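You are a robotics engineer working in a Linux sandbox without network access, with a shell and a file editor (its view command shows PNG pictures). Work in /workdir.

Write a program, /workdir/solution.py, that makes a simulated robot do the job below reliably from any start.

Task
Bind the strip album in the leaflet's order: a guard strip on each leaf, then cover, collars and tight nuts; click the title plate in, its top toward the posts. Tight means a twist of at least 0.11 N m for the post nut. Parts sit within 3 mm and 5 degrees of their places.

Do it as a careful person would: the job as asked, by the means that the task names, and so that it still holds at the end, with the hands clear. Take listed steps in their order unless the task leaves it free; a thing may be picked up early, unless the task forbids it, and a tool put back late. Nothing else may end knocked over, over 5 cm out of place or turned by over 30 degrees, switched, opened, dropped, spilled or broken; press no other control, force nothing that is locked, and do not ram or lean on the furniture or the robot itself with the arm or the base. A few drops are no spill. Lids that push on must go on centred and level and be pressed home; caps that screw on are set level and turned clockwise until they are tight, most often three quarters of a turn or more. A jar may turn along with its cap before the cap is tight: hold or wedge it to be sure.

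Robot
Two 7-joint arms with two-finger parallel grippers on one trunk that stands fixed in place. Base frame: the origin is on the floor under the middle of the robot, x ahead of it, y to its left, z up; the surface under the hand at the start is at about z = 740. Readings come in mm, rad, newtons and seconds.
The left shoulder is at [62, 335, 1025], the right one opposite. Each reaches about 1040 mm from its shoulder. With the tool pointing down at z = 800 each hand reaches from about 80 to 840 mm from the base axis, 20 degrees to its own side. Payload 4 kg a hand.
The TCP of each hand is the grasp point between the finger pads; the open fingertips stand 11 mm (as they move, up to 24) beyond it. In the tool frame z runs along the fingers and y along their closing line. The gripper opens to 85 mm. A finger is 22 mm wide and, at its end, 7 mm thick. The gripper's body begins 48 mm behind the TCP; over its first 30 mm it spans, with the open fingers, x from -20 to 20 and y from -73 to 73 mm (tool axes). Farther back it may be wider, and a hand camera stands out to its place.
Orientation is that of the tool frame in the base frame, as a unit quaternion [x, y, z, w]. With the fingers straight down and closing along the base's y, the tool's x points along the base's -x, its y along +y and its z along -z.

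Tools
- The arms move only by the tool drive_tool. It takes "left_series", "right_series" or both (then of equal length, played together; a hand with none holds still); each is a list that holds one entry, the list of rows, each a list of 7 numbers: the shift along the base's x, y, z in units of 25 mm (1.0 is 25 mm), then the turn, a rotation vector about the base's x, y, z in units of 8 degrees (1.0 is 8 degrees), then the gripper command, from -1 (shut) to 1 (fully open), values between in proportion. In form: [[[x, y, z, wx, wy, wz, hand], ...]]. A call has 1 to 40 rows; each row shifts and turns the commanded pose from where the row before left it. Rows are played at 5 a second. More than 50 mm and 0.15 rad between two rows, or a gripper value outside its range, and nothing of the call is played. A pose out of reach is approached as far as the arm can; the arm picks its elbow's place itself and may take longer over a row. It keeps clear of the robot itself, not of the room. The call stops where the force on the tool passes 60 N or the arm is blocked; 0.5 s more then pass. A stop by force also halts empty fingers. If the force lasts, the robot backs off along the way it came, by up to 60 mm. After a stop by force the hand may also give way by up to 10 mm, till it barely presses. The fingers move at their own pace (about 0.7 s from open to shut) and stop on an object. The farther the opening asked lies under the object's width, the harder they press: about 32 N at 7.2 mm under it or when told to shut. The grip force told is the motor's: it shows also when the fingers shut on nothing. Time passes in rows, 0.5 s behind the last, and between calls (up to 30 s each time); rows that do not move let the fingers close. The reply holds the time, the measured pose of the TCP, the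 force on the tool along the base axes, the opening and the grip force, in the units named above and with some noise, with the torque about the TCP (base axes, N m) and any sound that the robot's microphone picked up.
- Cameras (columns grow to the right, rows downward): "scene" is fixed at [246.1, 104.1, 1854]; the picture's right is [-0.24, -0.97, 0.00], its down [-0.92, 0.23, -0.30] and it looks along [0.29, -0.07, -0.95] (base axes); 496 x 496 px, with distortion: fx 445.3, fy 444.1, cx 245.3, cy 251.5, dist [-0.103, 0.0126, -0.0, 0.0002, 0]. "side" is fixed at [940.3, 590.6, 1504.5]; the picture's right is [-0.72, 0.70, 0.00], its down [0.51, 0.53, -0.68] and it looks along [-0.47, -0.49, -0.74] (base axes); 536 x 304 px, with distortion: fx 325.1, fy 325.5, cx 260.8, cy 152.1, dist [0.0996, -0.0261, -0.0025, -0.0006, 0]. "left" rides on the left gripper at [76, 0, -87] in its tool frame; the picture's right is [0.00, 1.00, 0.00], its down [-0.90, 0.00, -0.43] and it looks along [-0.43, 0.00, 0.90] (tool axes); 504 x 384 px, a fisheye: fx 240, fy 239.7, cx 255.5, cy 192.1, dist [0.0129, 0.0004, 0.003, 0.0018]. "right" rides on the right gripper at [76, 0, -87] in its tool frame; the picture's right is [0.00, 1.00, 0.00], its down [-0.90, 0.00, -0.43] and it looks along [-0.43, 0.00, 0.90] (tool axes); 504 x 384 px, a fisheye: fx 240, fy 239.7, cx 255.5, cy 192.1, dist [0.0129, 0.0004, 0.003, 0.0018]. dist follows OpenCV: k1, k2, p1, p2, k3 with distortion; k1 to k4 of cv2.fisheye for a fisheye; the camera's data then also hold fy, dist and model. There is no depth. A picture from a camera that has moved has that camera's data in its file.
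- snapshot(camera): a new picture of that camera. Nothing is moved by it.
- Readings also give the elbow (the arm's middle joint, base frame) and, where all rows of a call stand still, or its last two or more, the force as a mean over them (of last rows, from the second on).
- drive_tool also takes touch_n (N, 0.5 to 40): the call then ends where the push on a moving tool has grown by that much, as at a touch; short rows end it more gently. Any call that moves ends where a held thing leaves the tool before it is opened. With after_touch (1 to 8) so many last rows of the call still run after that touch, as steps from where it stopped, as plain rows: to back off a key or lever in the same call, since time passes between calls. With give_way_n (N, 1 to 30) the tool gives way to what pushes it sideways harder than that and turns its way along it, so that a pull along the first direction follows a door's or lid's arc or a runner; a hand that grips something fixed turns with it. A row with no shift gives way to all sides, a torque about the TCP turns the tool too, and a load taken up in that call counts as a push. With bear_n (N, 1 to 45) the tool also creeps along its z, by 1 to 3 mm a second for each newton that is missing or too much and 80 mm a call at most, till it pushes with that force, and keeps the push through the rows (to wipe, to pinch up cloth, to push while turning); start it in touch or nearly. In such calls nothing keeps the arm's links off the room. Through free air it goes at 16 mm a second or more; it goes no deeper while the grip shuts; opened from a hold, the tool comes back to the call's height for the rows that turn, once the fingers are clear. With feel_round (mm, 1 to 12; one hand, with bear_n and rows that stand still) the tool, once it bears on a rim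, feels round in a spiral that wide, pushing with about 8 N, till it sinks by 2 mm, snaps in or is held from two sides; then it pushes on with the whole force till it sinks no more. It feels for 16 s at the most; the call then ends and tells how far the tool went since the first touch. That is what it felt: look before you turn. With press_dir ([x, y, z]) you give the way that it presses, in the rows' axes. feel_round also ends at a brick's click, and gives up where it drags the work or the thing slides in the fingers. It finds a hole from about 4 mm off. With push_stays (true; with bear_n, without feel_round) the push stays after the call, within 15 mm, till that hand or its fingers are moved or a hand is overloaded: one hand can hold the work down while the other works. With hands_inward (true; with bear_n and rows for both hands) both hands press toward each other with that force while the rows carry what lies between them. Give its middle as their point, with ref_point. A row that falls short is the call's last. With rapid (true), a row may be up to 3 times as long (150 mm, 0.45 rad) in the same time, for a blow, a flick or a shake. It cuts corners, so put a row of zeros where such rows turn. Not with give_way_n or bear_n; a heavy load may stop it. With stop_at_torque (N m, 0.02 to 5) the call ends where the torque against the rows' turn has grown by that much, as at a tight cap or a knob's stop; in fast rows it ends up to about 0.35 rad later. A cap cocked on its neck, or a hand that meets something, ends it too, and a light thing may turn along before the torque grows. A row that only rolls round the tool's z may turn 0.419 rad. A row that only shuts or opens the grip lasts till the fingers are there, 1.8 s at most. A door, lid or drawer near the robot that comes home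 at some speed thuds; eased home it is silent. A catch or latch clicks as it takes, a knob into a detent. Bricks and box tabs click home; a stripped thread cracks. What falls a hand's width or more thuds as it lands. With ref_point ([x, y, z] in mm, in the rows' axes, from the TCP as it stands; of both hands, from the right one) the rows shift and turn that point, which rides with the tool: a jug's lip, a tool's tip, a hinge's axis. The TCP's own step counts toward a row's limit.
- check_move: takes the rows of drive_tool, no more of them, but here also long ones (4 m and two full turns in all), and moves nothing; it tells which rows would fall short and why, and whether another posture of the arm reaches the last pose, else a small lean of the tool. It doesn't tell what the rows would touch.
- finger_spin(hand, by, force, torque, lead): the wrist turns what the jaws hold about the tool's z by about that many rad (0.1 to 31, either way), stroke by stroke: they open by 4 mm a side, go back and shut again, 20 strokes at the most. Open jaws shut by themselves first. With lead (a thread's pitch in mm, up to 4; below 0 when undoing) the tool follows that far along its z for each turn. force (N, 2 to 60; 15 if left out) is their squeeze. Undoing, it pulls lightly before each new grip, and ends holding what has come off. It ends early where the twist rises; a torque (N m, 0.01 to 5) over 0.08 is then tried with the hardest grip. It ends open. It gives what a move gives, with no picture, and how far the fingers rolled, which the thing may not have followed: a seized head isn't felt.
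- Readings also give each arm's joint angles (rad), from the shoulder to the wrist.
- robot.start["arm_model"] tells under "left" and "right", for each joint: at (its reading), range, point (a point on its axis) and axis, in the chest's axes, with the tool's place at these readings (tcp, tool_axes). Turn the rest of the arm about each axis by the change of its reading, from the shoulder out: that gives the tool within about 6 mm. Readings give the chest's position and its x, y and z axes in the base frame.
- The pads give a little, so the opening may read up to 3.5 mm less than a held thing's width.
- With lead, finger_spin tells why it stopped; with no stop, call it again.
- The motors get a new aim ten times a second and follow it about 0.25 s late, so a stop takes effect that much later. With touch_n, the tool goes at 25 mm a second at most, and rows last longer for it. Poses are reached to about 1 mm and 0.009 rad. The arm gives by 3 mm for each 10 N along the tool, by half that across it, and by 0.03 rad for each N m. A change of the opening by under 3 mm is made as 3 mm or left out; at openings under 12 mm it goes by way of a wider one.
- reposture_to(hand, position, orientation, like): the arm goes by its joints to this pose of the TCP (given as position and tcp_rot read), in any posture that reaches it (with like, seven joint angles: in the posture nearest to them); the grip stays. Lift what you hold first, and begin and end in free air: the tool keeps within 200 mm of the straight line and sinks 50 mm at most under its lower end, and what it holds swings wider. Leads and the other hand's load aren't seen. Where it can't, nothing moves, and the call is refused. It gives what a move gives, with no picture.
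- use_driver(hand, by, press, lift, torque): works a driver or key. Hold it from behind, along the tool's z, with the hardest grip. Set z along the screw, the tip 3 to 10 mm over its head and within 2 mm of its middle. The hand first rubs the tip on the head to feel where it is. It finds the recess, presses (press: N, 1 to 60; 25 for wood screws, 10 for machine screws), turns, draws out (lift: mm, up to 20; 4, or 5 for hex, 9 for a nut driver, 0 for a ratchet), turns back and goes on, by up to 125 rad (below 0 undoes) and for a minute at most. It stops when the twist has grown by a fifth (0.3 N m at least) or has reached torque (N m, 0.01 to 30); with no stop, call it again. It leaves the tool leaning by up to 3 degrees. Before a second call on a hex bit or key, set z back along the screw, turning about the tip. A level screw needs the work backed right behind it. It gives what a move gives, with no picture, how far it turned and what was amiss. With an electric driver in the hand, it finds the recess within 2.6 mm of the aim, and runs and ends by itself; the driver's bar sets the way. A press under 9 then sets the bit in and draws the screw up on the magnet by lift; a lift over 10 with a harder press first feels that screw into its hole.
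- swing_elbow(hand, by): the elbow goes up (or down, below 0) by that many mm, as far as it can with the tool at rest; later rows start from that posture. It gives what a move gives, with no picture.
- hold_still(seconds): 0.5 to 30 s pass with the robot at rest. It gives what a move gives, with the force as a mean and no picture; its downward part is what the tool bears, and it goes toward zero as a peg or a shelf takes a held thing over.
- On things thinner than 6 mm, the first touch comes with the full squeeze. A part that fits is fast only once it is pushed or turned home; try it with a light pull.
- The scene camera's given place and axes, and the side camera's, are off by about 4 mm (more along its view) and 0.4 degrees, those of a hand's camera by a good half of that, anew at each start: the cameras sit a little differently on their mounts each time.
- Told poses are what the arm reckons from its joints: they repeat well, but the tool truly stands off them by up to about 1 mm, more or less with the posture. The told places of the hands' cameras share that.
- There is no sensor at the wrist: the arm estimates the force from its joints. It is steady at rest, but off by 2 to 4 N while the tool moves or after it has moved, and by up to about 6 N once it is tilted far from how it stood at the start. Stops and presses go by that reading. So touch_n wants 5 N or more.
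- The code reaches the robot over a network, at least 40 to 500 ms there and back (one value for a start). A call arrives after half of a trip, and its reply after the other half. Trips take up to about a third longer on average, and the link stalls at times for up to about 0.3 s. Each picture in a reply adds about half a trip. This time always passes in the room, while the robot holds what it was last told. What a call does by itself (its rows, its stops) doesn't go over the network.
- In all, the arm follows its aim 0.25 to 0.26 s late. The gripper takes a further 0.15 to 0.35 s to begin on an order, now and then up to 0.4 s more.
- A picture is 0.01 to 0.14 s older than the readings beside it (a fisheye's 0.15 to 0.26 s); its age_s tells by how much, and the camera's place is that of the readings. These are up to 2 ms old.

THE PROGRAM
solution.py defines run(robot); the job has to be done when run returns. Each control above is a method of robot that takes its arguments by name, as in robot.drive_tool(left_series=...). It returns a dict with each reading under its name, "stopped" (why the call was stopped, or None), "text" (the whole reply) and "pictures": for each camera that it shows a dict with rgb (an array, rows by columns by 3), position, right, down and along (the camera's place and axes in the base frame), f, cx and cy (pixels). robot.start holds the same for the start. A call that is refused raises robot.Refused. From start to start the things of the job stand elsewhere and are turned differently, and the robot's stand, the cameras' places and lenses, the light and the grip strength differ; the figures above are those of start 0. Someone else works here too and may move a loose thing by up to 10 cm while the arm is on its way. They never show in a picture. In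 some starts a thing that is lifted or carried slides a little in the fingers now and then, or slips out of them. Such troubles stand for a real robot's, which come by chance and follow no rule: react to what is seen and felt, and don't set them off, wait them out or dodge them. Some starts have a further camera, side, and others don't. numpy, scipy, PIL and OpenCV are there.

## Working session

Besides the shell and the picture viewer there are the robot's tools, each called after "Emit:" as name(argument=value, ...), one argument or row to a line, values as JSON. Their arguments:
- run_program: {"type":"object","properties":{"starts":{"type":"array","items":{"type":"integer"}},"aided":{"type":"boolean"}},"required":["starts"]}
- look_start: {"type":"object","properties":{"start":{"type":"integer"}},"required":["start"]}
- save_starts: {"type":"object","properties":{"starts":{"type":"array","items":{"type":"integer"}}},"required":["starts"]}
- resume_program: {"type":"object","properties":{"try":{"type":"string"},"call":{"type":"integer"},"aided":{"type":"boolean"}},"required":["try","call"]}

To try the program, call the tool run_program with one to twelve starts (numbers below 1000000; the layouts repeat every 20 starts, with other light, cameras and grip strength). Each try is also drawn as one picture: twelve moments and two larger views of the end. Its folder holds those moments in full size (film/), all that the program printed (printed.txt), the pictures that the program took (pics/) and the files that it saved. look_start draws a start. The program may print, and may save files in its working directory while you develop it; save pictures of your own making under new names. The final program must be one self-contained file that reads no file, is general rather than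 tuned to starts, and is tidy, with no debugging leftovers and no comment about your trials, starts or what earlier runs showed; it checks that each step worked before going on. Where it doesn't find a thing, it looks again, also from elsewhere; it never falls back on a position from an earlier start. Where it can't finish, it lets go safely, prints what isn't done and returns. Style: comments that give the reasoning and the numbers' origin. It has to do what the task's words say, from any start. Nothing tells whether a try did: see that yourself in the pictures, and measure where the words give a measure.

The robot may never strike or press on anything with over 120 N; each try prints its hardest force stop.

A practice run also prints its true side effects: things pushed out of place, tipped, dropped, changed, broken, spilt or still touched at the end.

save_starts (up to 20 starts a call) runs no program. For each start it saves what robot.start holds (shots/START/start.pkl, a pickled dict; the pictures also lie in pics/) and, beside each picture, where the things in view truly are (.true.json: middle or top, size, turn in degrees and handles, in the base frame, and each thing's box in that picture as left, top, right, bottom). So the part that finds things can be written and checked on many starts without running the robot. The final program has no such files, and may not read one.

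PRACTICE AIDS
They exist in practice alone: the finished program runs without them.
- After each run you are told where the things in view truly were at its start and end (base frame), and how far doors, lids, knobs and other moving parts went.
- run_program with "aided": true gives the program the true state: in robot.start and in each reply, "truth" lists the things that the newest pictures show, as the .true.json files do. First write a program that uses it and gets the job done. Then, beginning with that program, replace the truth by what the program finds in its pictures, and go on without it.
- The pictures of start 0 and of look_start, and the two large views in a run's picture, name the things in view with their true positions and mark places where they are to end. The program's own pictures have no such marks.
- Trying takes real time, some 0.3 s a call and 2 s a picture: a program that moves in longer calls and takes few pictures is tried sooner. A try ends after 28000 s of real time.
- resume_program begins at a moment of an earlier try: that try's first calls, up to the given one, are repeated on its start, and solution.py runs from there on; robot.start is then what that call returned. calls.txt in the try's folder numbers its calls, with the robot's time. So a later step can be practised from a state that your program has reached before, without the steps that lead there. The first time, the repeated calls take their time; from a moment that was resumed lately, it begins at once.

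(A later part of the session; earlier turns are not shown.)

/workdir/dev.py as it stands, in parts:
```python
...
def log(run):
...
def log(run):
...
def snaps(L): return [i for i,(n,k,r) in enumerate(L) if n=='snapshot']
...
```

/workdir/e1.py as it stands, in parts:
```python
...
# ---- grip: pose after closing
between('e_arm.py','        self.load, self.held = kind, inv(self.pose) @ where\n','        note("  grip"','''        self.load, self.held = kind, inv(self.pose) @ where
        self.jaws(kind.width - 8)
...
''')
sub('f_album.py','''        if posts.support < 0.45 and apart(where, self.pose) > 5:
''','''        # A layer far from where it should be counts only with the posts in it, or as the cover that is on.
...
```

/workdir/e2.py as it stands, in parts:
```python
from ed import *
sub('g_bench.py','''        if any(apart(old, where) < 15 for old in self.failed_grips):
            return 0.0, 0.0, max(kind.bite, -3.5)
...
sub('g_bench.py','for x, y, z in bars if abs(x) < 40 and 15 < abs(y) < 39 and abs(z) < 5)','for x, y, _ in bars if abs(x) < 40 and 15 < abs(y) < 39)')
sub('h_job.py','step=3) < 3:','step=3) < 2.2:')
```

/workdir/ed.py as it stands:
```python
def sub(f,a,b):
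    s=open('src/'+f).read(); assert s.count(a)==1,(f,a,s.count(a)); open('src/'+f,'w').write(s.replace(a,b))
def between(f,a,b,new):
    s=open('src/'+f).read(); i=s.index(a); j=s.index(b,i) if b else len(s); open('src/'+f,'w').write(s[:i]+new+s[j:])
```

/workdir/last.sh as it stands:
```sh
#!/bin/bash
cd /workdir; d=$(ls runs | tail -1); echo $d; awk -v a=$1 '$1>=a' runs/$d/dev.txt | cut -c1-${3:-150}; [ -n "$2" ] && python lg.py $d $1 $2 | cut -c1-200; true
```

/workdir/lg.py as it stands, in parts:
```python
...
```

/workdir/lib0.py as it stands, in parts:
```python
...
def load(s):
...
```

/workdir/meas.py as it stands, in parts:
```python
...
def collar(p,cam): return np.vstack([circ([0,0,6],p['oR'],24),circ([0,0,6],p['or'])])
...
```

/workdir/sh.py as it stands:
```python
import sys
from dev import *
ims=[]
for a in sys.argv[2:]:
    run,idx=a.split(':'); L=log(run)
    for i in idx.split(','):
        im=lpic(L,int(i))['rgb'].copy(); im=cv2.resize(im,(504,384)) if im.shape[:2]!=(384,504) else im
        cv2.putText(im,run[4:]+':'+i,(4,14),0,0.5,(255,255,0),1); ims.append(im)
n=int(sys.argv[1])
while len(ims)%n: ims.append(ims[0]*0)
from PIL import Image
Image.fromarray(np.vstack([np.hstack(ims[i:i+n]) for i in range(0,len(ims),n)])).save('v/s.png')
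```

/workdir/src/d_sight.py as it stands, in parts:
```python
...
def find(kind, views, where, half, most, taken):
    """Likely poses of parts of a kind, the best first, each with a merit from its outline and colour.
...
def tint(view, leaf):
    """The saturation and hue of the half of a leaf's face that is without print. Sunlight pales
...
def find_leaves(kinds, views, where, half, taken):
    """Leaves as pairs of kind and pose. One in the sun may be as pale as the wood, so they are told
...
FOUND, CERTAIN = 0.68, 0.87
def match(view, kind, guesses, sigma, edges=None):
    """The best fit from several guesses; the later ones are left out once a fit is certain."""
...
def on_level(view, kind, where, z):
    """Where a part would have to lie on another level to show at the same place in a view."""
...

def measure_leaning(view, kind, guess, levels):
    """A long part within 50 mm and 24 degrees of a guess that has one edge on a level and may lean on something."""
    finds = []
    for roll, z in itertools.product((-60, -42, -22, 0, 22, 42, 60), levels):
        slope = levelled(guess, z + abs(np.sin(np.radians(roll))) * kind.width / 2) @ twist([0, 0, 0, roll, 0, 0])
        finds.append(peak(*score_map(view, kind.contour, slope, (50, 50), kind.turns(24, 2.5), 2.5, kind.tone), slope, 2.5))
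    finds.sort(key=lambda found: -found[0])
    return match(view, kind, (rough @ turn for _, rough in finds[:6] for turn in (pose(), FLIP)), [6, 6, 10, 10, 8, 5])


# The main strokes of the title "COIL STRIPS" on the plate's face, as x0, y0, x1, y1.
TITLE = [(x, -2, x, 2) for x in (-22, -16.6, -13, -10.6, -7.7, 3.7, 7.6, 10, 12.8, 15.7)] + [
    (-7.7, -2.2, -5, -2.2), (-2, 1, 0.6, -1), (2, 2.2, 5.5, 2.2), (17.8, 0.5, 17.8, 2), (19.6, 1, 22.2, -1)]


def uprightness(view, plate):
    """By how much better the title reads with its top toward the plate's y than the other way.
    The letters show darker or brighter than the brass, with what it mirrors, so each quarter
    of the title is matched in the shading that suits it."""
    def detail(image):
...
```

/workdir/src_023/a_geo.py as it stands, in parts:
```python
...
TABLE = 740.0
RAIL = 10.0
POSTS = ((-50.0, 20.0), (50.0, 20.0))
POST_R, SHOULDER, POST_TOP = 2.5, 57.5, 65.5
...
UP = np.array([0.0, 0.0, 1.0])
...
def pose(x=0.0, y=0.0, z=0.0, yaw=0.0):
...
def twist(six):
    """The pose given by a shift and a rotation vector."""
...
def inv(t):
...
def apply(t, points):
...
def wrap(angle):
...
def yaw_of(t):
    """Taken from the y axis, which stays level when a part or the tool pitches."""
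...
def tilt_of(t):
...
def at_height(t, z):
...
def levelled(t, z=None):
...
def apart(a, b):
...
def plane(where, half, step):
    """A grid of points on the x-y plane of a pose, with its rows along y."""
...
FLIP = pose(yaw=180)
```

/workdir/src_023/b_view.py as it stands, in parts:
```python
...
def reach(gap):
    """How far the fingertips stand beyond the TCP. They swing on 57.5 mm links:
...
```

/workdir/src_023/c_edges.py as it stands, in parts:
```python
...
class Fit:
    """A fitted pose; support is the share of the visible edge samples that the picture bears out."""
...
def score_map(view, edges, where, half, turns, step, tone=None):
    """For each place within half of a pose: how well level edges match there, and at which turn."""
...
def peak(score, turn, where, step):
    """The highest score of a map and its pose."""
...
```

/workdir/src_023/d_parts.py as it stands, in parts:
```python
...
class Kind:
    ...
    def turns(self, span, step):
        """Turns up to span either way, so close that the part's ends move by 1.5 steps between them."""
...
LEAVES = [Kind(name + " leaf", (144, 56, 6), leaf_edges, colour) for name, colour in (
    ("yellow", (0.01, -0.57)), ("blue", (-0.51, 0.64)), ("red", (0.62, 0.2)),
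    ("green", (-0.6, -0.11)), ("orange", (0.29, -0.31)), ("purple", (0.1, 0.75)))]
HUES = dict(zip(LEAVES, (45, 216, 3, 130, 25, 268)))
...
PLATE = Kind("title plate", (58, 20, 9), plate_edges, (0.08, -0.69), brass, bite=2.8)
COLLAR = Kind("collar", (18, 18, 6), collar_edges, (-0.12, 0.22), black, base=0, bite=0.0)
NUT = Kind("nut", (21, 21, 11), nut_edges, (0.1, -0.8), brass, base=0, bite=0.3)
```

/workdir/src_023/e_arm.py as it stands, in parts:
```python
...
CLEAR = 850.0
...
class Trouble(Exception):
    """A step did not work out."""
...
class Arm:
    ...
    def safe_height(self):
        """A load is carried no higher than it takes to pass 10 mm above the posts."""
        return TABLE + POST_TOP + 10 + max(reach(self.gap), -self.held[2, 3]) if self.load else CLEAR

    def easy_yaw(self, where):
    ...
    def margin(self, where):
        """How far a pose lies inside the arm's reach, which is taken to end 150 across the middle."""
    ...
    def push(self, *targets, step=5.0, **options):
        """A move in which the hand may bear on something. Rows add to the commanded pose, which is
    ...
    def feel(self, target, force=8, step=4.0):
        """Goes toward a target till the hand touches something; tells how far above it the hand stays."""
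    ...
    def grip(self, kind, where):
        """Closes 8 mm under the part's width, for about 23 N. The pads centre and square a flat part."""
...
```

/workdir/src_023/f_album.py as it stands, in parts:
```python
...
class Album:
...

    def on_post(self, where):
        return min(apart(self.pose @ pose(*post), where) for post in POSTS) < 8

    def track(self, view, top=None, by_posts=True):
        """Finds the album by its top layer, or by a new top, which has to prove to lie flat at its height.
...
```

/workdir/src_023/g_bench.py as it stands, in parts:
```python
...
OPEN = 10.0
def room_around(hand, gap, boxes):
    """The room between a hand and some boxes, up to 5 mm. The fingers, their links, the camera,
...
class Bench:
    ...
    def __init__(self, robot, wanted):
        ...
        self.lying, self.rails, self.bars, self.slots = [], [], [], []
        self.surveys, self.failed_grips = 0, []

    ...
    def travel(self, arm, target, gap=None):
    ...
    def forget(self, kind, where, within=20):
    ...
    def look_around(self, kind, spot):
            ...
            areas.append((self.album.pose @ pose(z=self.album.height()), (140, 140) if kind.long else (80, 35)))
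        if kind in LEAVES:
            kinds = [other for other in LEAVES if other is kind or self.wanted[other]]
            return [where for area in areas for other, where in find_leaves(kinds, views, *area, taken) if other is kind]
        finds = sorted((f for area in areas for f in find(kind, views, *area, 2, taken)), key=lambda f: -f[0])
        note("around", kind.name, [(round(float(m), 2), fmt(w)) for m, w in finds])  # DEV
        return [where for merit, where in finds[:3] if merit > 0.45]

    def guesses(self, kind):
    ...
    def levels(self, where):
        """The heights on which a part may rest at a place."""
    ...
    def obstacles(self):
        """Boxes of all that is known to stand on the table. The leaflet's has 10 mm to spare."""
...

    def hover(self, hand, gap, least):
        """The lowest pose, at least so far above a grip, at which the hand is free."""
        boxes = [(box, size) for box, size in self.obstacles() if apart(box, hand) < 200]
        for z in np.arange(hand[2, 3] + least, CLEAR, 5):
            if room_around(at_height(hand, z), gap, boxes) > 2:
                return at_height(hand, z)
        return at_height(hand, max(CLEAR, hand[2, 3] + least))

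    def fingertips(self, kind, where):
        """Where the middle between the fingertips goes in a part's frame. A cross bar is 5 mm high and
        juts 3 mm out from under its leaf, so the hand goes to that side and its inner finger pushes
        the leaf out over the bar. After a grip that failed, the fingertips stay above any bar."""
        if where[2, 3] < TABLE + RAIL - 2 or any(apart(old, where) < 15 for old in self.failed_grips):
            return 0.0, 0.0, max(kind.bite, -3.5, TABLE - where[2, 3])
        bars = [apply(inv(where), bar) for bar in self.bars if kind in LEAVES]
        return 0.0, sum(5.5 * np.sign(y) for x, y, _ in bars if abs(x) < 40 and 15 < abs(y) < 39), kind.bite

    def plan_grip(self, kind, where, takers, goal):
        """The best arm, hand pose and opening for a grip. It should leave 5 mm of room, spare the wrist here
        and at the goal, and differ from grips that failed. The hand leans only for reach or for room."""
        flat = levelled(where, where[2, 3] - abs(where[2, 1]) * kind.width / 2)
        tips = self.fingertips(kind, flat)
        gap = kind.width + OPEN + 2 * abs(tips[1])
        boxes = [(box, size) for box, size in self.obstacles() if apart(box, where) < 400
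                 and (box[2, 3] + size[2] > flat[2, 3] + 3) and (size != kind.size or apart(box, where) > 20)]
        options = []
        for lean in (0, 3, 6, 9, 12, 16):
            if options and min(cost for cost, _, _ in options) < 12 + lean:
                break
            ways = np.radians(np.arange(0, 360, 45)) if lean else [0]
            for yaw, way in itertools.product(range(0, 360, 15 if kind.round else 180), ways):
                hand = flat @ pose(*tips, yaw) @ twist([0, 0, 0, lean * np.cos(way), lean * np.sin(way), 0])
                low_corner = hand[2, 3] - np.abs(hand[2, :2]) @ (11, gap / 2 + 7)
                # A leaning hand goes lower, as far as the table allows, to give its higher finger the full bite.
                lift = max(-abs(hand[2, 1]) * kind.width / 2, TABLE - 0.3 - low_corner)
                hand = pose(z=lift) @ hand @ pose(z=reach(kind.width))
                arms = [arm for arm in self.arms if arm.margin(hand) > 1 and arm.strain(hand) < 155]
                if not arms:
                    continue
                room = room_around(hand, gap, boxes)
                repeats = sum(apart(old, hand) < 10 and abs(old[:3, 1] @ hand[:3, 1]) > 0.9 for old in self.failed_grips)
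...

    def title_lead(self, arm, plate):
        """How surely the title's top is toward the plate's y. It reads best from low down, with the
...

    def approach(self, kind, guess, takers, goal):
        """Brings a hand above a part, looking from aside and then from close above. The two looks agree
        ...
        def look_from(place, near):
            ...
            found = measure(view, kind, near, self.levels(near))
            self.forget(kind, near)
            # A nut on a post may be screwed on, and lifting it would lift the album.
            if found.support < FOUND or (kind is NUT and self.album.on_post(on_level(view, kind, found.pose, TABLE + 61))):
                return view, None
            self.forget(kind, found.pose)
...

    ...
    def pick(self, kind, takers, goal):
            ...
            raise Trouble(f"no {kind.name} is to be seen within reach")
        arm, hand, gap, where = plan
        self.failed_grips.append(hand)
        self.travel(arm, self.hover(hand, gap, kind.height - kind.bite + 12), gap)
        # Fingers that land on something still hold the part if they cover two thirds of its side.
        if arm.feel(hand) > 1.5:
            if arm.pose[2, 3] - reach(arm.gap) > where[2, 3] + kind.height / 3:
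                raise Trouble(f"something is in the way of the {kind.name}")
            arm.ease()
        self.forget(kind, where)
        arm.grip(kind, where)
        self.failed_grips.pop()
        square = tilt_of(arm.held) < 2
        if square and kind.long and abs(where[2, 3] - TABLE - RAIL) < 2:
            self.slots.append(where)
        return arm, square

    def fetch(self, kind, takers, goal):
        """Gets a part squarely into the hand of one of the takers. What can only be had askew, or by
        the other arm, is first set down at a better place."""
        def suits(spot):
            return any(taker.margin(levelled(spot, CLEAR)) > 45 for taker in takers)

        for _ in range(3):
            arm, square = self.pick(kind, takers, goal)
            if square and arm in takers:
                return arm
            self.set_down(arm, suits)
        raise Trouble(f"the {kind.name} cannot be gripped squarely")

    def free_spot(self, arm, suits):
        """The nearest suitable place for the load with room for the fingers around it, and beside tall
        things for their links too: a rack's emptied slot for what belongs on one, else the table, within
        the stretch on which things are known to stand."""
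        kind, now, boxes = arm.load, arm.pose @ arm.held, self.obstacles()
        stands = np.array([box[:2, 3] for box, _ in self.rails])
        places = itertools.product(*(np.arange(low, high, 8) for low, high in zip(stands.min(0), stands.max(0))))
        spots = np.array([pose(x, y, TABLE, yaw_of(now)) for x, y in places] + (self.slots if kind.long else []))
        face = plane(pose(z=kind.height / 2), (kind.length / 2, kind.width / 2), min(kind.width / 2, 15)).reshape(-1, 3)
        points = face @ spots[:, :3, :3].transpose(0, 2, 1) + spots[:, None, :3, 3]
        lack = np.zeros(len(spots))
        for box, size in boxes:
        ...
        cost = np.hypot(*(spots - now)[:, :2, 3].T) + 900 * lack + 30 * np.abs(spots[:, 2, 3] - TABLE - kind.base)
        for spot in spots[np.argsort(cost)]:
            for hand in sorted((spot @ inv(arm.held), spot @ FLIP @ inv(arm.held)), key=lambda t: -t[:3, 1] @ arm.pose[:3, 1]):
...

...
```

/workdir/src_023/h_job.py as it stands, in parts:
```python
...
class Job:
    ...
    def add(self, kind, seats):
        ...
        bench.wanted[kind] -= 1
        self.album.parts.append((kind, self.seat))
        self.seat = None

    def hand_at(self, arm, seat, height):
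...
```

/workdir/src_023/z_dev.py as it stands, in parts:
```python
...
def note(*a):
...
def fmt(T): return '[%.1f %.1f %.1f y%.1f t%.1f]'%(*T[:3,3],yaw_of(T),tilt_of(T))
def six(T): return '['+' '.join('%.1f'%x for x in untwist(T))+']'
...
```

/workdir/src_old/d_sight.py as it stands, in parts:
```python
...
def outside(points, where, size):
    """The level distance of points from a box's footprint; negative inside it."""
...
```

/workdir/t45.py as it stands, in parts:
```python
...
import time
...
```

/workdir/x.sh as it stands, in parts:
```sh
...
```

```bash
cd /workdir && sed -i 's/for _, rough in finds\[:6\] for turn/for _, rough in finds for turn/' src/d_sight.py && python t45.py; awk '$1>=43 && $1<=58' runs/023_start6/dev.txt | cut -c1-140; python -c "
from dev import *
L=log('023_start6'); print([i for i in snaps(L) if i>40])"
```

```text
021_start14 137 [551.41 -32.51 751.33 yaw -151.36 tilt 23.12] 0.99 277 0.9s
021_start14 139 [551.73 -31.98 751.31 yaw -151.48 tilt 22.47] 0.96 276 0.8s
021_start14 141 [551.32 -31.87 751.36 yaw -151.83 tilt 23.07] 0.98 281 0.8s
021_start14 143 [551.04 -32.58 752.05 yaw -151.57 tilt 23.46] 0.98 287 0.8s
021_start14 146 [551.14 -33.10 751.17 yaw -152.37 tilt 23.13] 0.98 281 0.8s
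021_start14 149 [551.46 -32.61 751.80 yaw -151.63 tilt 24.06] 0.96 278 0.9s
021_start17 261 [597.83 -71.67 795.53 yaw -99.35 tilt 38.84] 0.92 280 0.4s
021_start17 263 [598.54 -71.76 794.57 yaw -99.24 tilt 35.97] 0.91 248 0.4s
021_start17 265 [597.72 -72.71 774.90 yaw 81.11 tilt 3.32] 0.64 264 0.8s
021_start17 268 [597.95 -73.06 795.71 yaw -99.20 tilt 38.82] 0.9 279 0.4s
021_start17 270 [596.58 -73.77 793.86 yaw -98.08 tilt 38.65] 0.92 279 0.4s
021_start17 272 [598.07 -73.89 794.87 yaw -99.06 tilt 39.20] 0.96 282 0.4s
021_start17 274 [598.31 -72.40 795.24 yaw -99.14 tilt 37.79] 0.92 275 0.6s
021_start4 304 [463.17 44.33 738.45 yaw 74.29 tilt 3.63] 0.67 218 0.7s
021_start4 306 [464.14 43.86 740.21 yaw 74.23 tilt 0.30] 0.71 246 0.7s
021_start4 308 [506.85 32.23 772.15 yaw 73.84 tilt 64.14] 0.91 162 0.6s
021_start4 319 [464.14 42.45 740.00 yaw 74.76 tilt 0.78] 0.64 249 0.7s
43 127s TROUBLE the yellow leaf is not in the fingers
43 127s == yellow leaf 0
44 129s   plan right [566.0 -40.6 759.7 y-176.3 t0.0] -0.7 66.0
46 131s   measure yellow leaf [579.0 -52.8 745.9 y-9.6 t11.9] 0.99 289
46 131s   plan right [579.0 -52.8 760.0 y170.4 t0.0] 32.0 66.0
48 133s   measure yellow leaf [579.3 -52.0 746.7 y-9.7 t12.0] 0.98 285
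48 133s   agree [579.3 -52.0 746.7 y-9.7 t12.0] 0.8
48 133s   plan right [579.3 -52.0 760.0 y170.3 t0.0] 31.0 66.0
50 138s   feel right [-0.2 -3.3 10.1 -0.4 0.1 0.2] True
50 138s TROUBLE something is in the way of the yellow leaf
50 138s == yellow leaf 0
50 138s   plan right [579.3 -52.0 760.0 y170.3 t0.0] 37.0 66.0
52 140s   measure yellow leaf [577.9 -53.5 745.8 y-10.4 t12.3] 0.99 288
52 140s   plan right [577.9 -53.5 760.0 y169.6 t0.0] 37.0 66.0
54 142s   measure yellow leaf [577.9 -53.2 746.4 y-10.3 t12.1] 0.96 285
54 142s   agree [577.9 -53.2 746.4 y-10.3 t12.1] 0.3
54 142s   plan right [577.9 -53.2 760.0 y169.7 t0.0] 37.0 66.0
56 148s   feel right [0.1 -0.8 11.4 0.1 -0.2 -0.2] True
56 148s TROUBLE something is in the way of the yellow leaf
56 148s == yellow leaf 0
56 148s   plan right [577.9 -53.2 760.0 y169.7 t0.0] 43.0 66.0
57 150s   astray right [-0.4  1.7  0.6 -0.2  0.4  0.3]
[46, 48, 52, 54, 59, 61, 65, 67, 71, 73, 77, 79, 83, 85, 89, 91, 95, 97, 101, 103, 107, 109]
```

```bash
cd /workdir && cat > e4.py <<'E'
from ed import *
between('d_sight.py','def measure_leaning','# The main strokes','''def measure_leaning(view, kind, guess, levels):
    """A long part within 50 mm and 24 degrees of a guess that has one edge on a level and leans on something.
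    A face seen edge on would fit any line, so it has to be turned toward the camera."""
    def shows_face(where):
        eye = apply(inv(where), view.pose[:3, 3])
        return eye[2] > 0.4 * np.linalg.norm(eye)

    finds = []
    for roll, z in itertools.product((-60, -42, -22, 0, 22, 42, 60), levels):
        slope = levelled(guess, z + abs(np.sin(np.radians(roll))) * kind.width / 2) @ twist([0, 0, 0, roll, 0, 0])
        if shows_face(slope):
            finds.append(peak(*score_map(view, kind.contour, slope, (50, 50), kind.turns(24, 2.5), 2.5, kind.tone), slope, 2.5))
    roughs = [rough for _, rough in sorted(finds, key=lambda found: -found[0])] + [guess]
    found = match(view, kind, (rough @ turn for rough in roughs for turn in (pose(), FLIP)), [6, 6, 10, 10, 8, 5])
    note("  leaning", kind.name, fmt(found.pose), round(found.support, 2), found.count)  # DEV
    return found if found.support > 0.78 and shows_face(found.pose) else Fit(guess, 0.0, 0)


''')
sub('e_arm.py','''        """A load is carried no higher than it takes to pass 10 mm above the posts."""
        return TABLE + POST_TOP + 10 + max(reach(self.gap), -self.held[2, 3]) if self.load else CLEAR
''','''        """A load is carried no higher than it takes for its lowest corner to pass 10 mm above the posts."""
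        if not self.load:
            return CLEAR
        part = self.pose @ self.held
        hang = self.pose[2, 3] - part[2, 3] + np.abs(part[2, :2]) @ self.load.size[:2] / 2
        return TABLE + POST_TOP + 10 + max(reach(self.gap), hang)
''')
sub('f_album.py','''    def on_post(self, where):
        return min(apart(self.pose @ pose(*post), where) for post in POSTS) < 8

''','')
sub('g_bench.py','''        if kind in LEAVES:
            kinds = [other for other in LEAVES if other is kind or self.wanted[other]]
            return [where for area in areas for other, where in find_leaves(kinds, views, *area, taken) if other is kind]
        finds = sorted((f for area in areas for f in find(kind, views, *area, 2, taken)), key=lambda f: -f[0])
        note("around", kind.name, [(round(float(m), 2), fmt(w)) for m, w in finds])  # DEV
        return [where for merit, where in finds[:3] if merit > 0.45]
''','''        kinds = [other for other in LEAVES if other is kind or self.wanted[other]]
        leaves = [leaf for area in areas if kind in LEAVES for leaf in find_leaves(kinds, views, *area, taken)]
        finds = sorted((f for area in areas for f in find(kind, views, *area, 2, taken)), key=lambda f: -f[0])
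        note("around", kind.name, [(round(float(m), 2), fmt(w)) for m, w in finds])  # DEV
        return [where for other, where in leaves if other is kind] or [where for merit, where in finds[:3] if merit > 0.4]
''')
between('g_bench.py','    def hover(','    def title_lead','''    def hover(self, hand, gap, least):
        """The nearest pose, at least so far back from a grip, at which the hand is free."""
        boxes = [(box, size) for box, size in self.obstacles() if apart(box, hand) < 200]
        for back in itertools.count(least, 5):
            above = hand @ pose(z=back)
            if above[2, 3] >= CLEAR or room_around(above, gap, boxes) > 2:
                return above

    def fingertips(self, kind, where):
        """Where the middle between the fingertips goes in a part's frame. A cross bar is 5 mm high and
        juts 3 mm out from under its leaf, so the hand goes to that side and its inner finger pushes
        the leaf out over the bar. After a grip that failed, the fingertips stay above any bar."""
        if where[2, 3] < TABLE + RAIL - 2 or self.attempts:
            return 0.0, 0.0, max(kind.bite, -3.5, TABLE - where[2, 3])
        bars = [apply(inv(where), bar) for bar in self.bars if kind in LEAVES]
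        return 0.0, sum(5.5 * np.sign(y) for x, y, _ in bars if abs(x) < 40 and 15 < abs(y) < 39), kind.bite

    def grips(self, kind, where, lean):
        """The hand's poses and openings for a grip across a part at a place, with a lean to any side.
        The fingers cope with a part that is rolled by 8 degrees against them; the hand takes up the rest."""
        roll = np.degrees(np.arcsin(where[2, 1]))
        skew = np.clip(roll, -8, 8)
        flat = levelled(where) @ twist([0, 0, 0, roll - skew, 0, 0]) @ pose(z=-abs(np.radians(skew)) * kind.width / 2)
        tips = self.fingertips(kind, flat)
        ways = np.radians(np.arange(0, 360, 45)) if lean else [0]
        for yaw, way in itertools.product(range(0, 360, 15 if kind.round else 180), ways):
            hand = flat @ pose(*tips, yaw) @ twist([0, 0, 0, lean * np.cos(way), lean * np.sin(way), 0])
            low_corner = hand[2, 3] - np.abs(hand[2, :2]) @ (11, kind.width / 2 + 9)
            # A leaning hand goes lower, as far as the table allows, to give its higher finger the full bite.
            lift = max(-abs(flat[:3, 2] @ hand[:3, 1]) * kind.width / 2, TABLE - 0.3 - low_corner)
            yield pose(z=lift) @ hand @ pose(z=reach(kind.width)), kind.width + OPEN + 2 * abs(tips[1]), max(0.0, lift)

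    def plan_grip(self, kind, where, takers, goal):
        """The best arm, hand pose and opening for a grip. It should leave 5 mm of room, spare the wrist here
        and at the goal, and differ from grips that failed. The hand leans, or takes a long part off
        its middle, only for reach or for room."""
        def oddness(shift, lean):
            return (12 + lean if lean else 0) + (5 + abs(shift) / 10 if shift else 0)

        lowest = where[2, 3] - np.abs(where[2, :2]) @ kind.size[:2] / 2 * (tilt_of(where) > 1)
        boxes = [(box, size) for box, size in self.obstacles() if apart(box, where) < 400
                 and (box[2, 3] + size[2] > lowest + 3) and (size != kind.size or apart(box, where) > 20)]
        shifts = (0, 20, -20, 40, -40, 58, -58) if kind.long else (0, 10, -10, 20, -20) if kind is PLATE else [0]
        options = []
        for shift, lean in sorted(itertools.product(shifts, (0, 3, 6, 9, 12, 16)), key=lambda way: oddness(*way)):
            if options and min(option[0] for option in options) < oddness(shift, lean):
                break
            for hand, gap, lost_bite in self.grips(kind, where @ pose(shift), lean):
                arms = [arm for arm in self.arms if arm.margin(hand) > 1 and arm.strain(hand) < 155]
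                if not arms:
                    continue
                repeats = sum(apart(old, hand) < 10 and abs(old[:3, 1] @ hand[:3, 1]) > 0.9 for old in self.attempts)
                cost = oddness(shift, lean) + 3 * (5 - room_around(hand, gap, boxes)) + 5 * lost_bite + 6 * repeats
                for arm in arms:
                    strain = max(arm.strain(hand), 0 if kind.round else arm.strain(goal @ inv(where) @ hand))
                    ease = (strain / 60) ** 2 - 0.005 * arm.side * where[1, 3] + (0 if arm in takers else 12)
                    there = apart(arm.pose, hand) < 45 and arm.pose[:3, 1] @ hand[:3, 1] > 0.99
                    options.append((cost + ease - there, arm, hand, gap))
        if not options:
            raise OutOfReach
        note("  plan", *[(o[1].name, fmt(o[2]), six(inv(where) @ o[2]), round(float(o[0]), 1), o[3]) for o in [min(options, key=lambda o: o[0])]][0])  # DEV
        return min(options, key=lambda option: option[0])[1:]

''')
sub('g_bench.py','self.surveys, self.failed_grips = 0, []','self.surveys, self.attempts = 0, []')
sub('g_bench.py','''    def approach(self, kind''','''    def is_another(self, view, kind, where):
        """Whether a fit is on a part's like: on a leaf of another colour that is known to lie there, or
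        on what sits on a post with a collar. A nut there may be screwed on, and would lift the album."""
        placed = [(other, self.album.pose @ seat) for other, seat in self.album.parts] if self.album else []
        if kind.round:
            on_post = on_level(view, kind, where, TABLE + (61 if kind is NUT else 51))
            return any(other is COLLAR and apart(place, on_post) < 8 for other, place in placed)
        if kind not in LEAVES:
            return False
        rivals = [other for other, place in self.lying + placed[-2:] if other in LEAVES and apart(place, where) < 25]
        hue = tint(view, where)[1]
        return min([kind] + rivals, key=lambda leaf: abs(wrap(hue - HUES[leaf]))) is not kind

    def approach(self, kind''')
sub('g_bench.py','''            self.forget(kind, near)
            # A nut on a post may be screwed on, and lifting it would lift the album.
            if found.support < FOUND or (kind is NUT and self.album.on_post(on_level(view, kind, found.pose, TABLE + 61))):
''','''            if kind.long and (found.support < FOUND or self.is_another(view, kind, found.pose)):
                found = measure_leaning(view, kind, near, self.levels(near))
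            self.forget(kind, near)
            if found.support < FOUND or self.is_another(view, kind, found.pose):
''')
between('g_bench.py','''        arm, hand, gap, where = plan
''','    def fetch','''        arm, hand, gap, where = plan
        if len(self.attempts) % 3 == 2:
            self.drag_clear(arm, hand, kind, where)
            raise Trouble(f"the {kind.name} had to be drawn clear first")
        self.attempts.append(hand)
        self.travel(arm, self.hover(hand, gap, kind.height - kind.bite + 12), gap)
        # Fingers that land on something still hold the part if they cover two thirds of its side.
        if arm.feel(hand) > 1.5:
            if apply(inv(where) @ arm.pose, -reach(arm.gap) * UP)[2] > kind.height / 3:
                raise Trouble(f"something is in the way of the {kind.name}")
            arm.ease()
        self.forget(kind, where)
        arm.grip(kind, where)
        self.attempts = []
        square = tilt_of(arm.held) < 2 and abs(arm.held[0, 3]) < 7
        if square and kind.long and tilt_of(where) < 1 and abs(where[2, 3] - TABLE - RAIL) < 2:
            self.slots.append(where)
        return arm, square

    def drag_clear(self, arm, hand, kind, where):
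        """Draws a part that cannot be gripped toward free room, with the shut fingertips on its face.
        They feel for it anew in each third of the way, as it may slide off what it leans on."""
        self.forget(kind, where)
        flat = levelled(where, min(self.levels(where)))
        ways = [pose(*length * (flat @ pose(yaw=yaw))[:3, 0]) for length in (8, 15, 24) for yaw in range(0, 360, 30)]
        paths = np.array([[way @ flat, way @ way @ flat, way @ way @ way @ flat] for way in ways])
        lack = np.sqrt((self.crowding(kind, paths.reshape(-1, 4, 4)) ** 2).mean(1)).reshape(-1, 3)
        repeats = [sum(apart(old, end) < 22 for old in self.attempts[2::3]) for end in paths[:, 2]]
        beyond = [max(0.0, 20 - max(other.margin(at_height(end, CLEAR)) for other in self.arms)) for end in paths[:, 2]]
        best = np.argmin(lack @ (1, 1, 2) + 0.4 * np.array(repeats) + 0.01 * np.array(beyond))
        note("  drag", six(inv(flat) @ paths[best, 2]), lack[best].round(2))  # DEV
        self.attempts.append(paths[best, 2])
        self.lying.insert(0, (kind, paths[best, 1]))
        press = pose(*apply(where, kind.height * UP) - hand[:3, 3]) @ hand @ pose(z=reach(0))
        self.travel(arm, press @ pose(z=12), gap=0)
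        for _ in range(3):
            arm.feel(at_height(arm.aim, TABLE + reach(0) - 5), force=6, step=2)
            arm.push(pose(z=-3) @ arm.aim, pose(z=-3) @ ways[best] @ arm.aim)
            arm.push(pose(z=2) @ arm.pose)

''')
between('g_bench.py','    def free_spot','        for spot in spots[np','''    def crowding(self, kind, spots):
        """For a part at each of some spots, and for each point of it: what share is lacking of the room
        that the fingers need around it, and beside tall things their links too."""
        face = plane(pose(z=kind.height / 2), (kind.length / 2, kind.width / 2), min(kind.width / 2, 15)).reshape(-1, 3)
        points = face @ spots[:, :3, :3].transpose(0, 2, 1) + spots[:, None, :3, 3]
        lack = np.zeros(points.shape[:2])
        for box, size in self.obstacles():
            rise = box[2, 3] + size[2] - spots[:, 2, 3:]
            room = np.where(rise > 30, 65, 15 if kind.long else 30)
            lack = np.maximum(lack, (rise > 3) * (room - outside(points, box, size)) / room)
        return lack

    def free_spot(self, arm, suits):
        """The hand's pose for the nearest suitable place with room for its load: a rack's emptied slot for
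        what belongs on one, else the table, within the stretch on which things are known to stand."""
        kind, now = arm.load, arm.pose @ arm.held
        stands = np.array([box[:2, 3] for box, _ in self.rails])
        places = itertools.product(*(np.arange(low, high, 8) for low, high in zip(stands.min(0), stands.max(0))))
        spots = np.array([pose(x, y, TABLE, yaw_of(now)) for x, y in places] + (self.slots if kind.long else []))
        cost = (np.hypot(*(spots - now)[:, :2, 3].T) + 900 * self.crowding(kind, spots).max(1)
                + 30 * np.abs(spots[:, 2, 3] - TABLE - kind.base))
''')
E
python e4.py && ./build.sh && grep -n "failed_grips\|on_post" src/*
```

```text
1781 solution.py
src/g_bench.py:256:            on_post = on_level(view, kind, where, TABLE + (61 if kind is NUT else 51))
src/g_bench.py:257:            return any(other is COLLAR and apart(place, on_post) < 8 for other, place in placed)
```

```bash
cd /workdir && python - <<'E'
from ed import *
sub('h_job.py','''        self.album.parts.append((kind, self.seat))
        self.seat = None
''','''        self.album.parts.append((kind, self.seat))
        self.seat, bench.attempts = None, []
''')
E
./x.sh <<'E'
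REPLAY=('023_start6',43); LAST=125
def hook():
    job.bench.attempts=[pose(),pose()]
E
```

```text
1781 solution.py
```

Emit:
resume_program(
  try="023_start6",
  call=43,
  aided=true,
)

```text
start 6: the program ran to its end; ended at 279 s after 82 calls; force stops 0; side effects: none; picture: runs/024_start6/film.png
truly, at the start (base frame, mm): album back board middle [603.0, 26.0, 773.0], turned 77.0 degrees; yellow album leaf middle [645.0, -158.0, 753.0], turned -89.0 degrees; guard strip middle [509.0, 420.0, 752.0], turned -100.0 degrees; blue album leaf middle [501.0, 201.0, 753.0], turned -91.0 degrees; guard strip middle [553.0, 412.0, 752.0], turned -100.0 degrees; red album leaf middle [558.0, -159.0, 753.0], turned -89.0 degrees; guard strip middle [597.0, 404.0, 752.0], turned -100.0 degrees; green album leaf middle [675.0, 198.0, 753.0], turned -91.0 degrees; guard strip middle [642.0, 397.0, 752.0], turned -100.0 degrees; orange album leaf middle [471.0, -161.0, 753.0], turned -89.0 degrees; guard strip middle [686.0, 389.0, 752.0], turned -100.0 degrees; purple album leaf middle [588.0, 200.0, 753.0], turned -91.0 degrees; guard strip middle [730.0, 381.0, 752.0], turned -100.0 degrees; album cover middle [743.0, -349.0, 753.0], turned -117.0 degrees; post collar middle [585.0, -261.0, 743.0], turned -155.0 degrees; post collar middle [435.0, 202.0, 743.0], turned -135.0 degrees
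truly, at the end (base frame, mm): album back board middle [603.0, 26.0, 773.0], turned 77.0 degrees; yellow album leaf middle [433.0, -38.0, 743.0], turned -45.0 degrees; guard strip middle [509.0, 420.0, 752.0], turned -100.0 degrees; blue album leaf middle [501.0, 201.0, 753.0], turned -91.0 degrees; guard strip middle [553.0, 412.0, 752.0], turned -100.0 degrees; red album leaf middle [558.0, -161.0, 753.0], turned -85.0 degrees; guard strip middle [597.0, 404.0, 752.0], turned -100.0 degrees; green album leaf middle [675.0, 198.0, 753.0], turned -91.0 degrees; guard strip middle [642.0, 397.0, 752.0], turned -100.0 degrees; orange album leaf middle [471.0, -162.0, 753.0], turned -89.0 degrees; guard strip middle [686.0, 389.0, 752.0], turned -100.0 degrees; purple album leaf middle [588.0, 200.0, 753.0], turned -91.0 degrees; guard strip middle [730.0, 381.0, 752.0], turned -100.0 degrees; album cover middle [743.0, -349.0, 753.0], turned -117.0 degrees; post collar middle [585.0, -261.0, 743.0], turned -155.0 degrees; post collar middle [435.0, 202.0, 743.0], turned -135.0 degrees
Once more: the yellow leaf is not in the fingers.
Once more: the yellow leaf had to be drawn clear first.
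Once more: something is in the way of the yellow leaf.
Once more: something is in the way of the yellow leaf.
Once more: the yellow leaf had to be drawn clear first.
Once more: the yellow leaf is not in the fingers.
Once more: the yellow leaf is not in the fingers.
Once more: the yellow leaf had to be drawn clear first.
```

```bash
cd /workdir && ./last.sh 43 | head -70; python lg.py $(ls runs | tail -1) 48 62 | cut -c1-170
```

```text
024_start6
43 127s TROUBLE the yellow leaf is not in the fingers
43 127s == yellow leaf 0
44 159s   plan right [566.0 -40.6 764.5 y-176.3 t0.0] [0.0 0.0 16.5 0.0 0.0 180.0] -0.7 66.0
46 161s   measure yellow leaf [579.3 -52.6 746.2 y-9.6 t11.9] 0.99 289
46 161s   plan right [636.3 -63.3 762.1 y170.4 t3.9] [58.2 2.3 15.0 -1.3 -12.6 -179.5] 22.0 66.0
48 163s   measure yellow leaf [579.6 -52.2 746.7 y-9.6 t12.0] 0.96 280
48 163s   agree [579.6 -52.2 746.7 y-9.6 t12.0] 0.5
48 163s   plan right [636.6 -62.8 762.1 y170.4 t3.9] [58.2 2.2 14.4 -1.4 -12.6 -179.5] 20.0 66.0
48 163s   drag [-62.4 -36.0 0.0 0.0 0.0 -0.0] [0.47 0.41 0.33]
51 170s   feel right [0.1 -0.9 17.4 0.0 -0.1 -0.1] True
54 174s   feel right [-0.1 -1.2 14.8 0.0 0.0 -0.1] True
57 179s   feel right [0.1 -0.9 12.7 -0.0 -0.0 -0.0] True
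59 182s TROUBLE the yellow leaf had to be drawn clear first
59 182s == yellow leaf 0
59 182s   plan right [534.6 -68.9 760.0 y170.4 t0.0] [0.0 -0.0 20.0 0.0 0.0 180.0] 19.0 66.0
62 186s   measure yellow leaf [546.1 -65.6 743.0 y-14.0 t8.8] 0.89 292
62 186s   plan right [526.6 -61.0 760.2 y166.0 t0.8] [-20.0 2.4 17.0 -0.0 12.6 179.6] 16.7 66.0
64 188s   measure yellow leaf [546.0 -65.5 744.0 y-13.9 t8.4] 0.87 286
64 188s   agree [546.0 -65.5 744.0 y-13.9 t8.4] 0.1
64 188s   plan right [526.5 -60.8 760.0 y166.1 t0.4] [-19.9 2.2 15.9 -0.7 -12.6 -179.5] 15.5 66.0
66 191s   feel right [0.4 -0.4 10.7 -0.0 -0.1 0.0] True
66 191s TROUBLE something is in the way of the yellow leaf
66 191s == yellow leaf 0
66 191s   plan right [526.5 -60.8 760.0 y166.1 t0.4] [-19.9 2.2 15.9 -0.7 -12.6 -179.5] 21.5 66.0
68 194s   measure yellow leaf [545.9 -65.6 743.4 y-13.9 t9.0] 0.9 292
68 194s   plan right [526.4 -61.1 760.3 y166.1 t1.0] [-19.9 2.4 16.9 -0.5 -12.6 -179.5] 23.0 66.0
70 196s   measure yellow leaf [545.9 -65.5 743.9 y-13.9 t8.4] 0.86 286
70 196s   agree [545.9 -65.5 743.9 y-13.9 t8.4] 0.1
70 196s   plan right [526.4 -60.8 760.0 y166.1 t0.4] [-19.9 2.2 16.0 -0.4 -12.6 -179.5] 21.2 66.0
72 199s   feel right [0.4 -0.3 10.2 0.3 0.2 -0.1] True
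72 199s TROUBLE something is in the way of the yellow leaf
72 199s == yellow leaf 0
72 199s   plan right [526.4 -60.8 760.0 y166.1 t0.4] [-19.9 2.2 16.0 -0.4 -12.6 -179.5] 27.2 66.0
74 202s   measure yellow leaf [546.1 -65.7 743.1 y-14.0 t8.4] 0.9 292
74 202s   plan right [526.7 -61.0 760.0 y166.0 t0.4] [-20.0 2.3 16.7 -0.1 12.6 179.6] 27.7 66.0
76 204s   measure yellow leaf [546.2 -65.4 743.7 y-14.0 t8.3] 0.88 286
76 204s   agree [546.2 -65.4 743.7 y-14.0 t8.3] 0.3
76 204s   plan right [526.8 -60.7 760.0 y166.0 t0.3] [-20.0 2.3 16.1 -0.1 -12.6 -179.6] 27.9 66.0
76 204s   drag [-72.0 0.0 0.0 0.0 0.0 0.0] [0.4  0.32 0.2 ]
79 211s   feel right [-0.3 -0.0 15.1 -0.2 -0.0 0.1] True
82 216s   feel right [0.6 0.0 10.6 0.1 -0.1 -0.0] True
85 220s   feel right [-0.1 -0.3 10.4 0.2 -0.1 -0.0] True
87 223s TROUBLE the yellow leaf had to be drawn clear first
87 223s == yellow leaf 0
87 223s   plan right [460.8 -44.2 760.0 y166.0 t0.0] [-40.0 0.0 20.0 0.0 0.0 180.0] 10.0 66.0
90 227s   measure yellow leaf [490.0 -49.4 741.5 y-28.9 t0.4] 0.31 291
90 227s   leaning yellow leaf [491.7 -47.4 739.3 y-32.4 t0.3] 0.93 290
90 227s   plan right [491.7 -47.4 760.0 y147.6 t0.0] [-0.0 -0.1 20.7 0.1 0.4 -180.0] 3.2 66.0
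92 230s   measure yellow leaf [491.7 -47.1 741.0 y-32.5 t1.0] 0.92 285
92 230s   agree [491.6 -47.0 740.1 y-32.4 t0.0] 0.4
92 230s   plan right [491.6 -47.0 760.0 y147.6 t0.0] [0.0 0.0 19.8 0.0 0.0 180.0] 1.1 66.0
94 234s   feel right [0.5 -0.2 -0.1 -0.1 0.1 0.1] False
95 236s TROUBLE the yellow leaf is not in the fingers
95 236s == yellow leaf 0
96 237s   plan right [492.5 -46.2 766.5 y147.6 t0.0] [0.0 0.0 16.5 0.0 0.0 180.0] 6.0 66.0
98 240s   measure yellow leaf [495.2 -42.7 739.9 y-32.3 t0.6] 0.94 290
98 240s   plan right [495.2 -42.7 760.0 y147.7 t0.0] [-0.0 0.0 20.0 0.0 0.0 180.0] 6.0 66.0
100 242s   measure yellow leaf [495.2 -42.8 740.0 y-32.3 t0.1] 0.89 285
100 242s   agree [495.2 -42.8 740.0 y-32.3 t0.0] 0.1
100 242s   plan right [495.2 -42.8 760.0 y147.7 t0.0] [-0.0 0.0 19.9 0.0 0.0 180.0] 6.0 66.0
102 245s   feel right [0.6 -0.2 0.0 -0.0 0.1 -0.1] False
103 247s TROUBLE the yellow leaf is not in the fingers
103 247s == yellow leaf 0
104 249s   plan right [479.1 -31.9 766.5 y147.7 t0.0] [-20.0 -0.0 16.5 0.0 0.0 180.0] 7.1 66.0
106 251s   measure yellow leaf [498.3 -38.8 739.6 y-33.0 t0.8] 0.92 292
106 251s   plan right [498.4 -38.8 760.0 y147.0 t0.0] [0.0 0.0 20.1 0.0 0.0 180.0] 7.1 66.0
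108 254s   measure yellow leaf [498.3 -38.7 740.4 y-32.9 t0.2] 0.91 285
108 254s   agree [498.3 -38.6 740.2 y-32.9 t0.0] 0.3
108 254s   plan right [498.3 -38.6 760.0 y147.1 t0.0] [0.0 -0.0 19.8 0.0 0.0 180.0] 6.1 66.0
48 snap right
49 r drive_ 2 [0.0, 0.0, 39.6, 0.0, 0.0, 0.0] g66 [635.6 -66.3 850.7 y170.5 t4.0] [1.9, 0.0, 0.1] 0.07 gap 66.0 0.2    
50 r drive_ 8 [-56.8, 10.8, -61.5, 0.0, 0.0, 0.0] g0 [578.6 -55.6 788.7 y170.5 t3.9] [0.2, -0.3, -0.4] 0.06 gap 0.0 22.2    
51 r drive_ 16 [0.0, 0.0, -29.5, 0.0, 0.0, 0.0] g0 [578.6 -56.0 776.6 y170.4 t3.9] [1.4, 1.0, -0.2] 0.09 gap 0.0 21.8 stopped in row 9 (right hand): the force on the tool
52 r drive_ 7 [-22.5, -8.4, -3.0, 0.0, 0.0, 0.0] g0 [555.7 -64.2 774.0 y170.5 t3.9] [1.7, 0.4, 0.5] 0.13 gap 0.0 21.7    
53 r drive_ 2 [-0.4, 0.2, 2.4, 0.0, 0.0, 0.1] g0 [555.8 -63.9 775.9 y170.4 t3.9] [0.9, 0.8, -1.1] -0.04 gap 0.0 21.8    
54 r drive_ 10 [0.0, 0.0, -16.8, 0.0, 0.0, 0.0] g0 [555.9 -64.0 774.1 y170.4 t3.9] [1.2, 0.6, 0.3] 0.09 gap 0.0 22.1 stopped in row 4 (right hand): the force on the tool 
55 r drive_ 7 [-22.5, -8.4, -3.0, 0.0, 0.0, 0.0] g0 [532.6 -73.2 772.0 y170.4 t3.9] [0.3, 0.3, 0.5] 0.03 gap 0.0 22.4    
56 r drive_ 2 [-0.8, -0.8, 2.9, 0.0, 0.0, 0.0] g0 [532.5 -73.2 773.8 y170.4 t3.8] [0.9, 1.0, -1.6] 0.08 gap 0.0 21.8    
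57 r drive_ 9 [0.0, 0.0, -14.8, 0.0, 0.0, 0.0] g0 [532.5 -73.2 772.0 y170.4 t3.9] [2.4, 1.6, 0.7] 0.05 gap 0.0 22.0 stopped in row 4 (right hand): the force on the tool c
58 r drive_ 7 [-22.5, -8.4, -3.0, 0.0, 0.0, 0.0] g0 [511.0 -81.3 770.9 y170.5 t4.0] [3.5, 0.3, 2.6] 0.08 gap 0.0 22.1    
59 r drive_ 2 [1.0, 0.3, 3.9, 0.1, -0.2, 0.1] g0 [511.0 -81.6 772.8 y170.5 t3.9] [0.7, 1.5, -1.0] 0.09 gap 0.0 22.1    
60 r drive_ 3 [0.0, 0.0, 77.1, 0.0, 0.0, 0.0] g0 [511.0 -81.5 849.8 y170.4 t3.9] [0.6, -0.1, -1.2] 0.1 gap 0.0 22.4    
61 r drive_ 6 [-10.9, 18.3, 0.1, -3.9, 0.7, 0.0] g66 [500.5 -63.4 850.5 y170.4 t0.1] [0.3, 1.0, -0.1] 0.05 gap 66.0 0.0    
62 snap right
```

```bash
cd /workdir && python sh.py 2 024_start6:48,62,64,90 && python lg.py 024_start6 92 104 | cut -c1-170; awk '$1>=40 && $1<=62' runs/023_start122/dev.txt | cut -c1-130
```

```text
92 snap right
93 r drive_ 2 [-0.1, 0.5, -21.9, 0.0, 0.0, -0.1] g66 [491.3 -46.4 786.6 y147.7 t0.2] [1.0, 1.3, -0.7] 0.08 gap 66.8 0.1    
94 r drive_ 8 [0.1, -0.2, -26.5, 0.0, 0.0, 0.0] g66 [491.3 -46.6 759.9 y147.7 t0.2] [0.5, 0.4, -0.4] 0.0 gap 66.8 0.1    
95 r drive_ 2 [0.0, 0.0, 0.0, 0.0, 0.0, 0.0] g48 [492.1 -45.9 762.6 y147.7 t0.5] [0.6, 1.4, 3.6] -0.02 gap 48.8 1.0    
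96 r drive_ 2 [0.0, 0.0, 0.0, 0.0, 0.0, 0.0] g66 [492.0 -45.9 762.8 y147.7 t0.6] [1.0, 1.9, 0.0] -0.03 gap 66.8 0.0    
97 r drive_ 8 [-28.7, 19.5, 90.0, 0.0, 0.0, 0.0] g66 [462.7 -27.7 850.2 y147.7 t0.1] [1.8, -0.2, 0.5] 0.0 gap 66.8 0.0    
98 snap right
99 r drive_ 6 [32.3, -15.2, -41.6, 0.0, 0.0, 0.1] g66 [495.2 -42.9 809.0 y147.5 t0.1] [0.2, 1.2, -0.5] -0.04 gap 66.8 0.1    
100 snap right
101 r drive_ 2 [0.0, 0.0, -22.2, 0.0, 0.0, 0.0] g66 [495.2 -42.6 785.5 y147.6 t0.0] [0.7, 1.3, -0.1] 0.04 gap 66.8 0.0    
102 r drive_ 8 [0.0, -0.1, -26.2, 0.0, 0.0, 0.0] g66 [494.8 -42.4 760.0 y147.6 t0.1] [1.0, 0.5, 0.0] 0.01 gap 66.8 0.0    
103 r drive_ 2 [0.0, 0.0, 0.0, 0.0, 0.0, 0.0] g48 [495.6 -42.2 762.5 y147.6 t0.3] [2.4, -0.7, 3.7] 0.06 gap 48.8 0.3    
104 r drive_ 2 [0.0, 0.0, 0.0, 0.0, 0.0, 0.0] g66 [495.5 -42.3 762.7 y147.5 t0.4] [2.3, 0.5, -0.9] 0.04 gap 66.8 0.0    
41 129s   measure yellow leaf [592.7 -153.7 750.1 y-88.6 t0.7] 0.98 288
41 129s   plan right [598.2 -153.5 761.4 y-88.6 t0.0] -0.3 77.0
43 131s   measure yellow leaf [592.9 -153.2 750.7 y-88.7 t0.2] 0.96 285
43 131s   agree [592.9 -153.3 750.3 y-88.7 t0.0] 0.3
43 131s   plan right [598.4 -153.2 761.8 y-88.7 t0.0] -0.3 77.0
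45 135s   feel right [0.7 -0.8 0.0 -0.1 0.1 -0.0] False
46 137s   grip right yellow leaf 55.9 [-0.7 0.0 -12.4 0.0 0.0 0.0]
48 141s   load [-0.4 0.1 -1.0 -2.4 -0.2 0.1] 0.89 55.9
48 141s   measure back board [575.4 -25.3 739.8 y177.6 t0.0] 0.83 198
48 141s   track [0.2 -0.0 -0.2 0.0 0.0 -0.5] posts [-0.1 -0.1 -0.2 0.0 0.0 0.0] 0.84 219
50 144s   load [0.0 -0.0 -0.0 0.2 0.0 -0.0] 0.9 55.9
53 147s   load [-0.1 0.0 0.3 -0.4 0.2 0.0] 0.9 55.9
53 147s   entered 60.4
54 152s   wriggle [-0.1 0.4 1.3 0.0 0.1 0.0]
55 156s   feel right [0.1 0.7 0.9 0.0 0.1 0.0] False
59 160s   measure yellow leaf [575.5 -26.1 749.3 y177.7 t1.8] 0.95 286
59 160s   track [0.2 1.0 0.2 0.0 0.0 0.1] posts [0.6 0.0 -0.1 0.0 0.0 -0.4] 0.85 150
59 160s == guard strip 0
59 160s   plan left [635.0 435.0 768.0 y-87.1 t0.0] -0.3 25.0
62 169s   measure guard strip [634.1 431.1 748.2 y-86.7 t0.7] 1.0 150
62 169s   plan left [634.1 431.3 767.7 y-86.7 t0.0] -1.2 25.0
```

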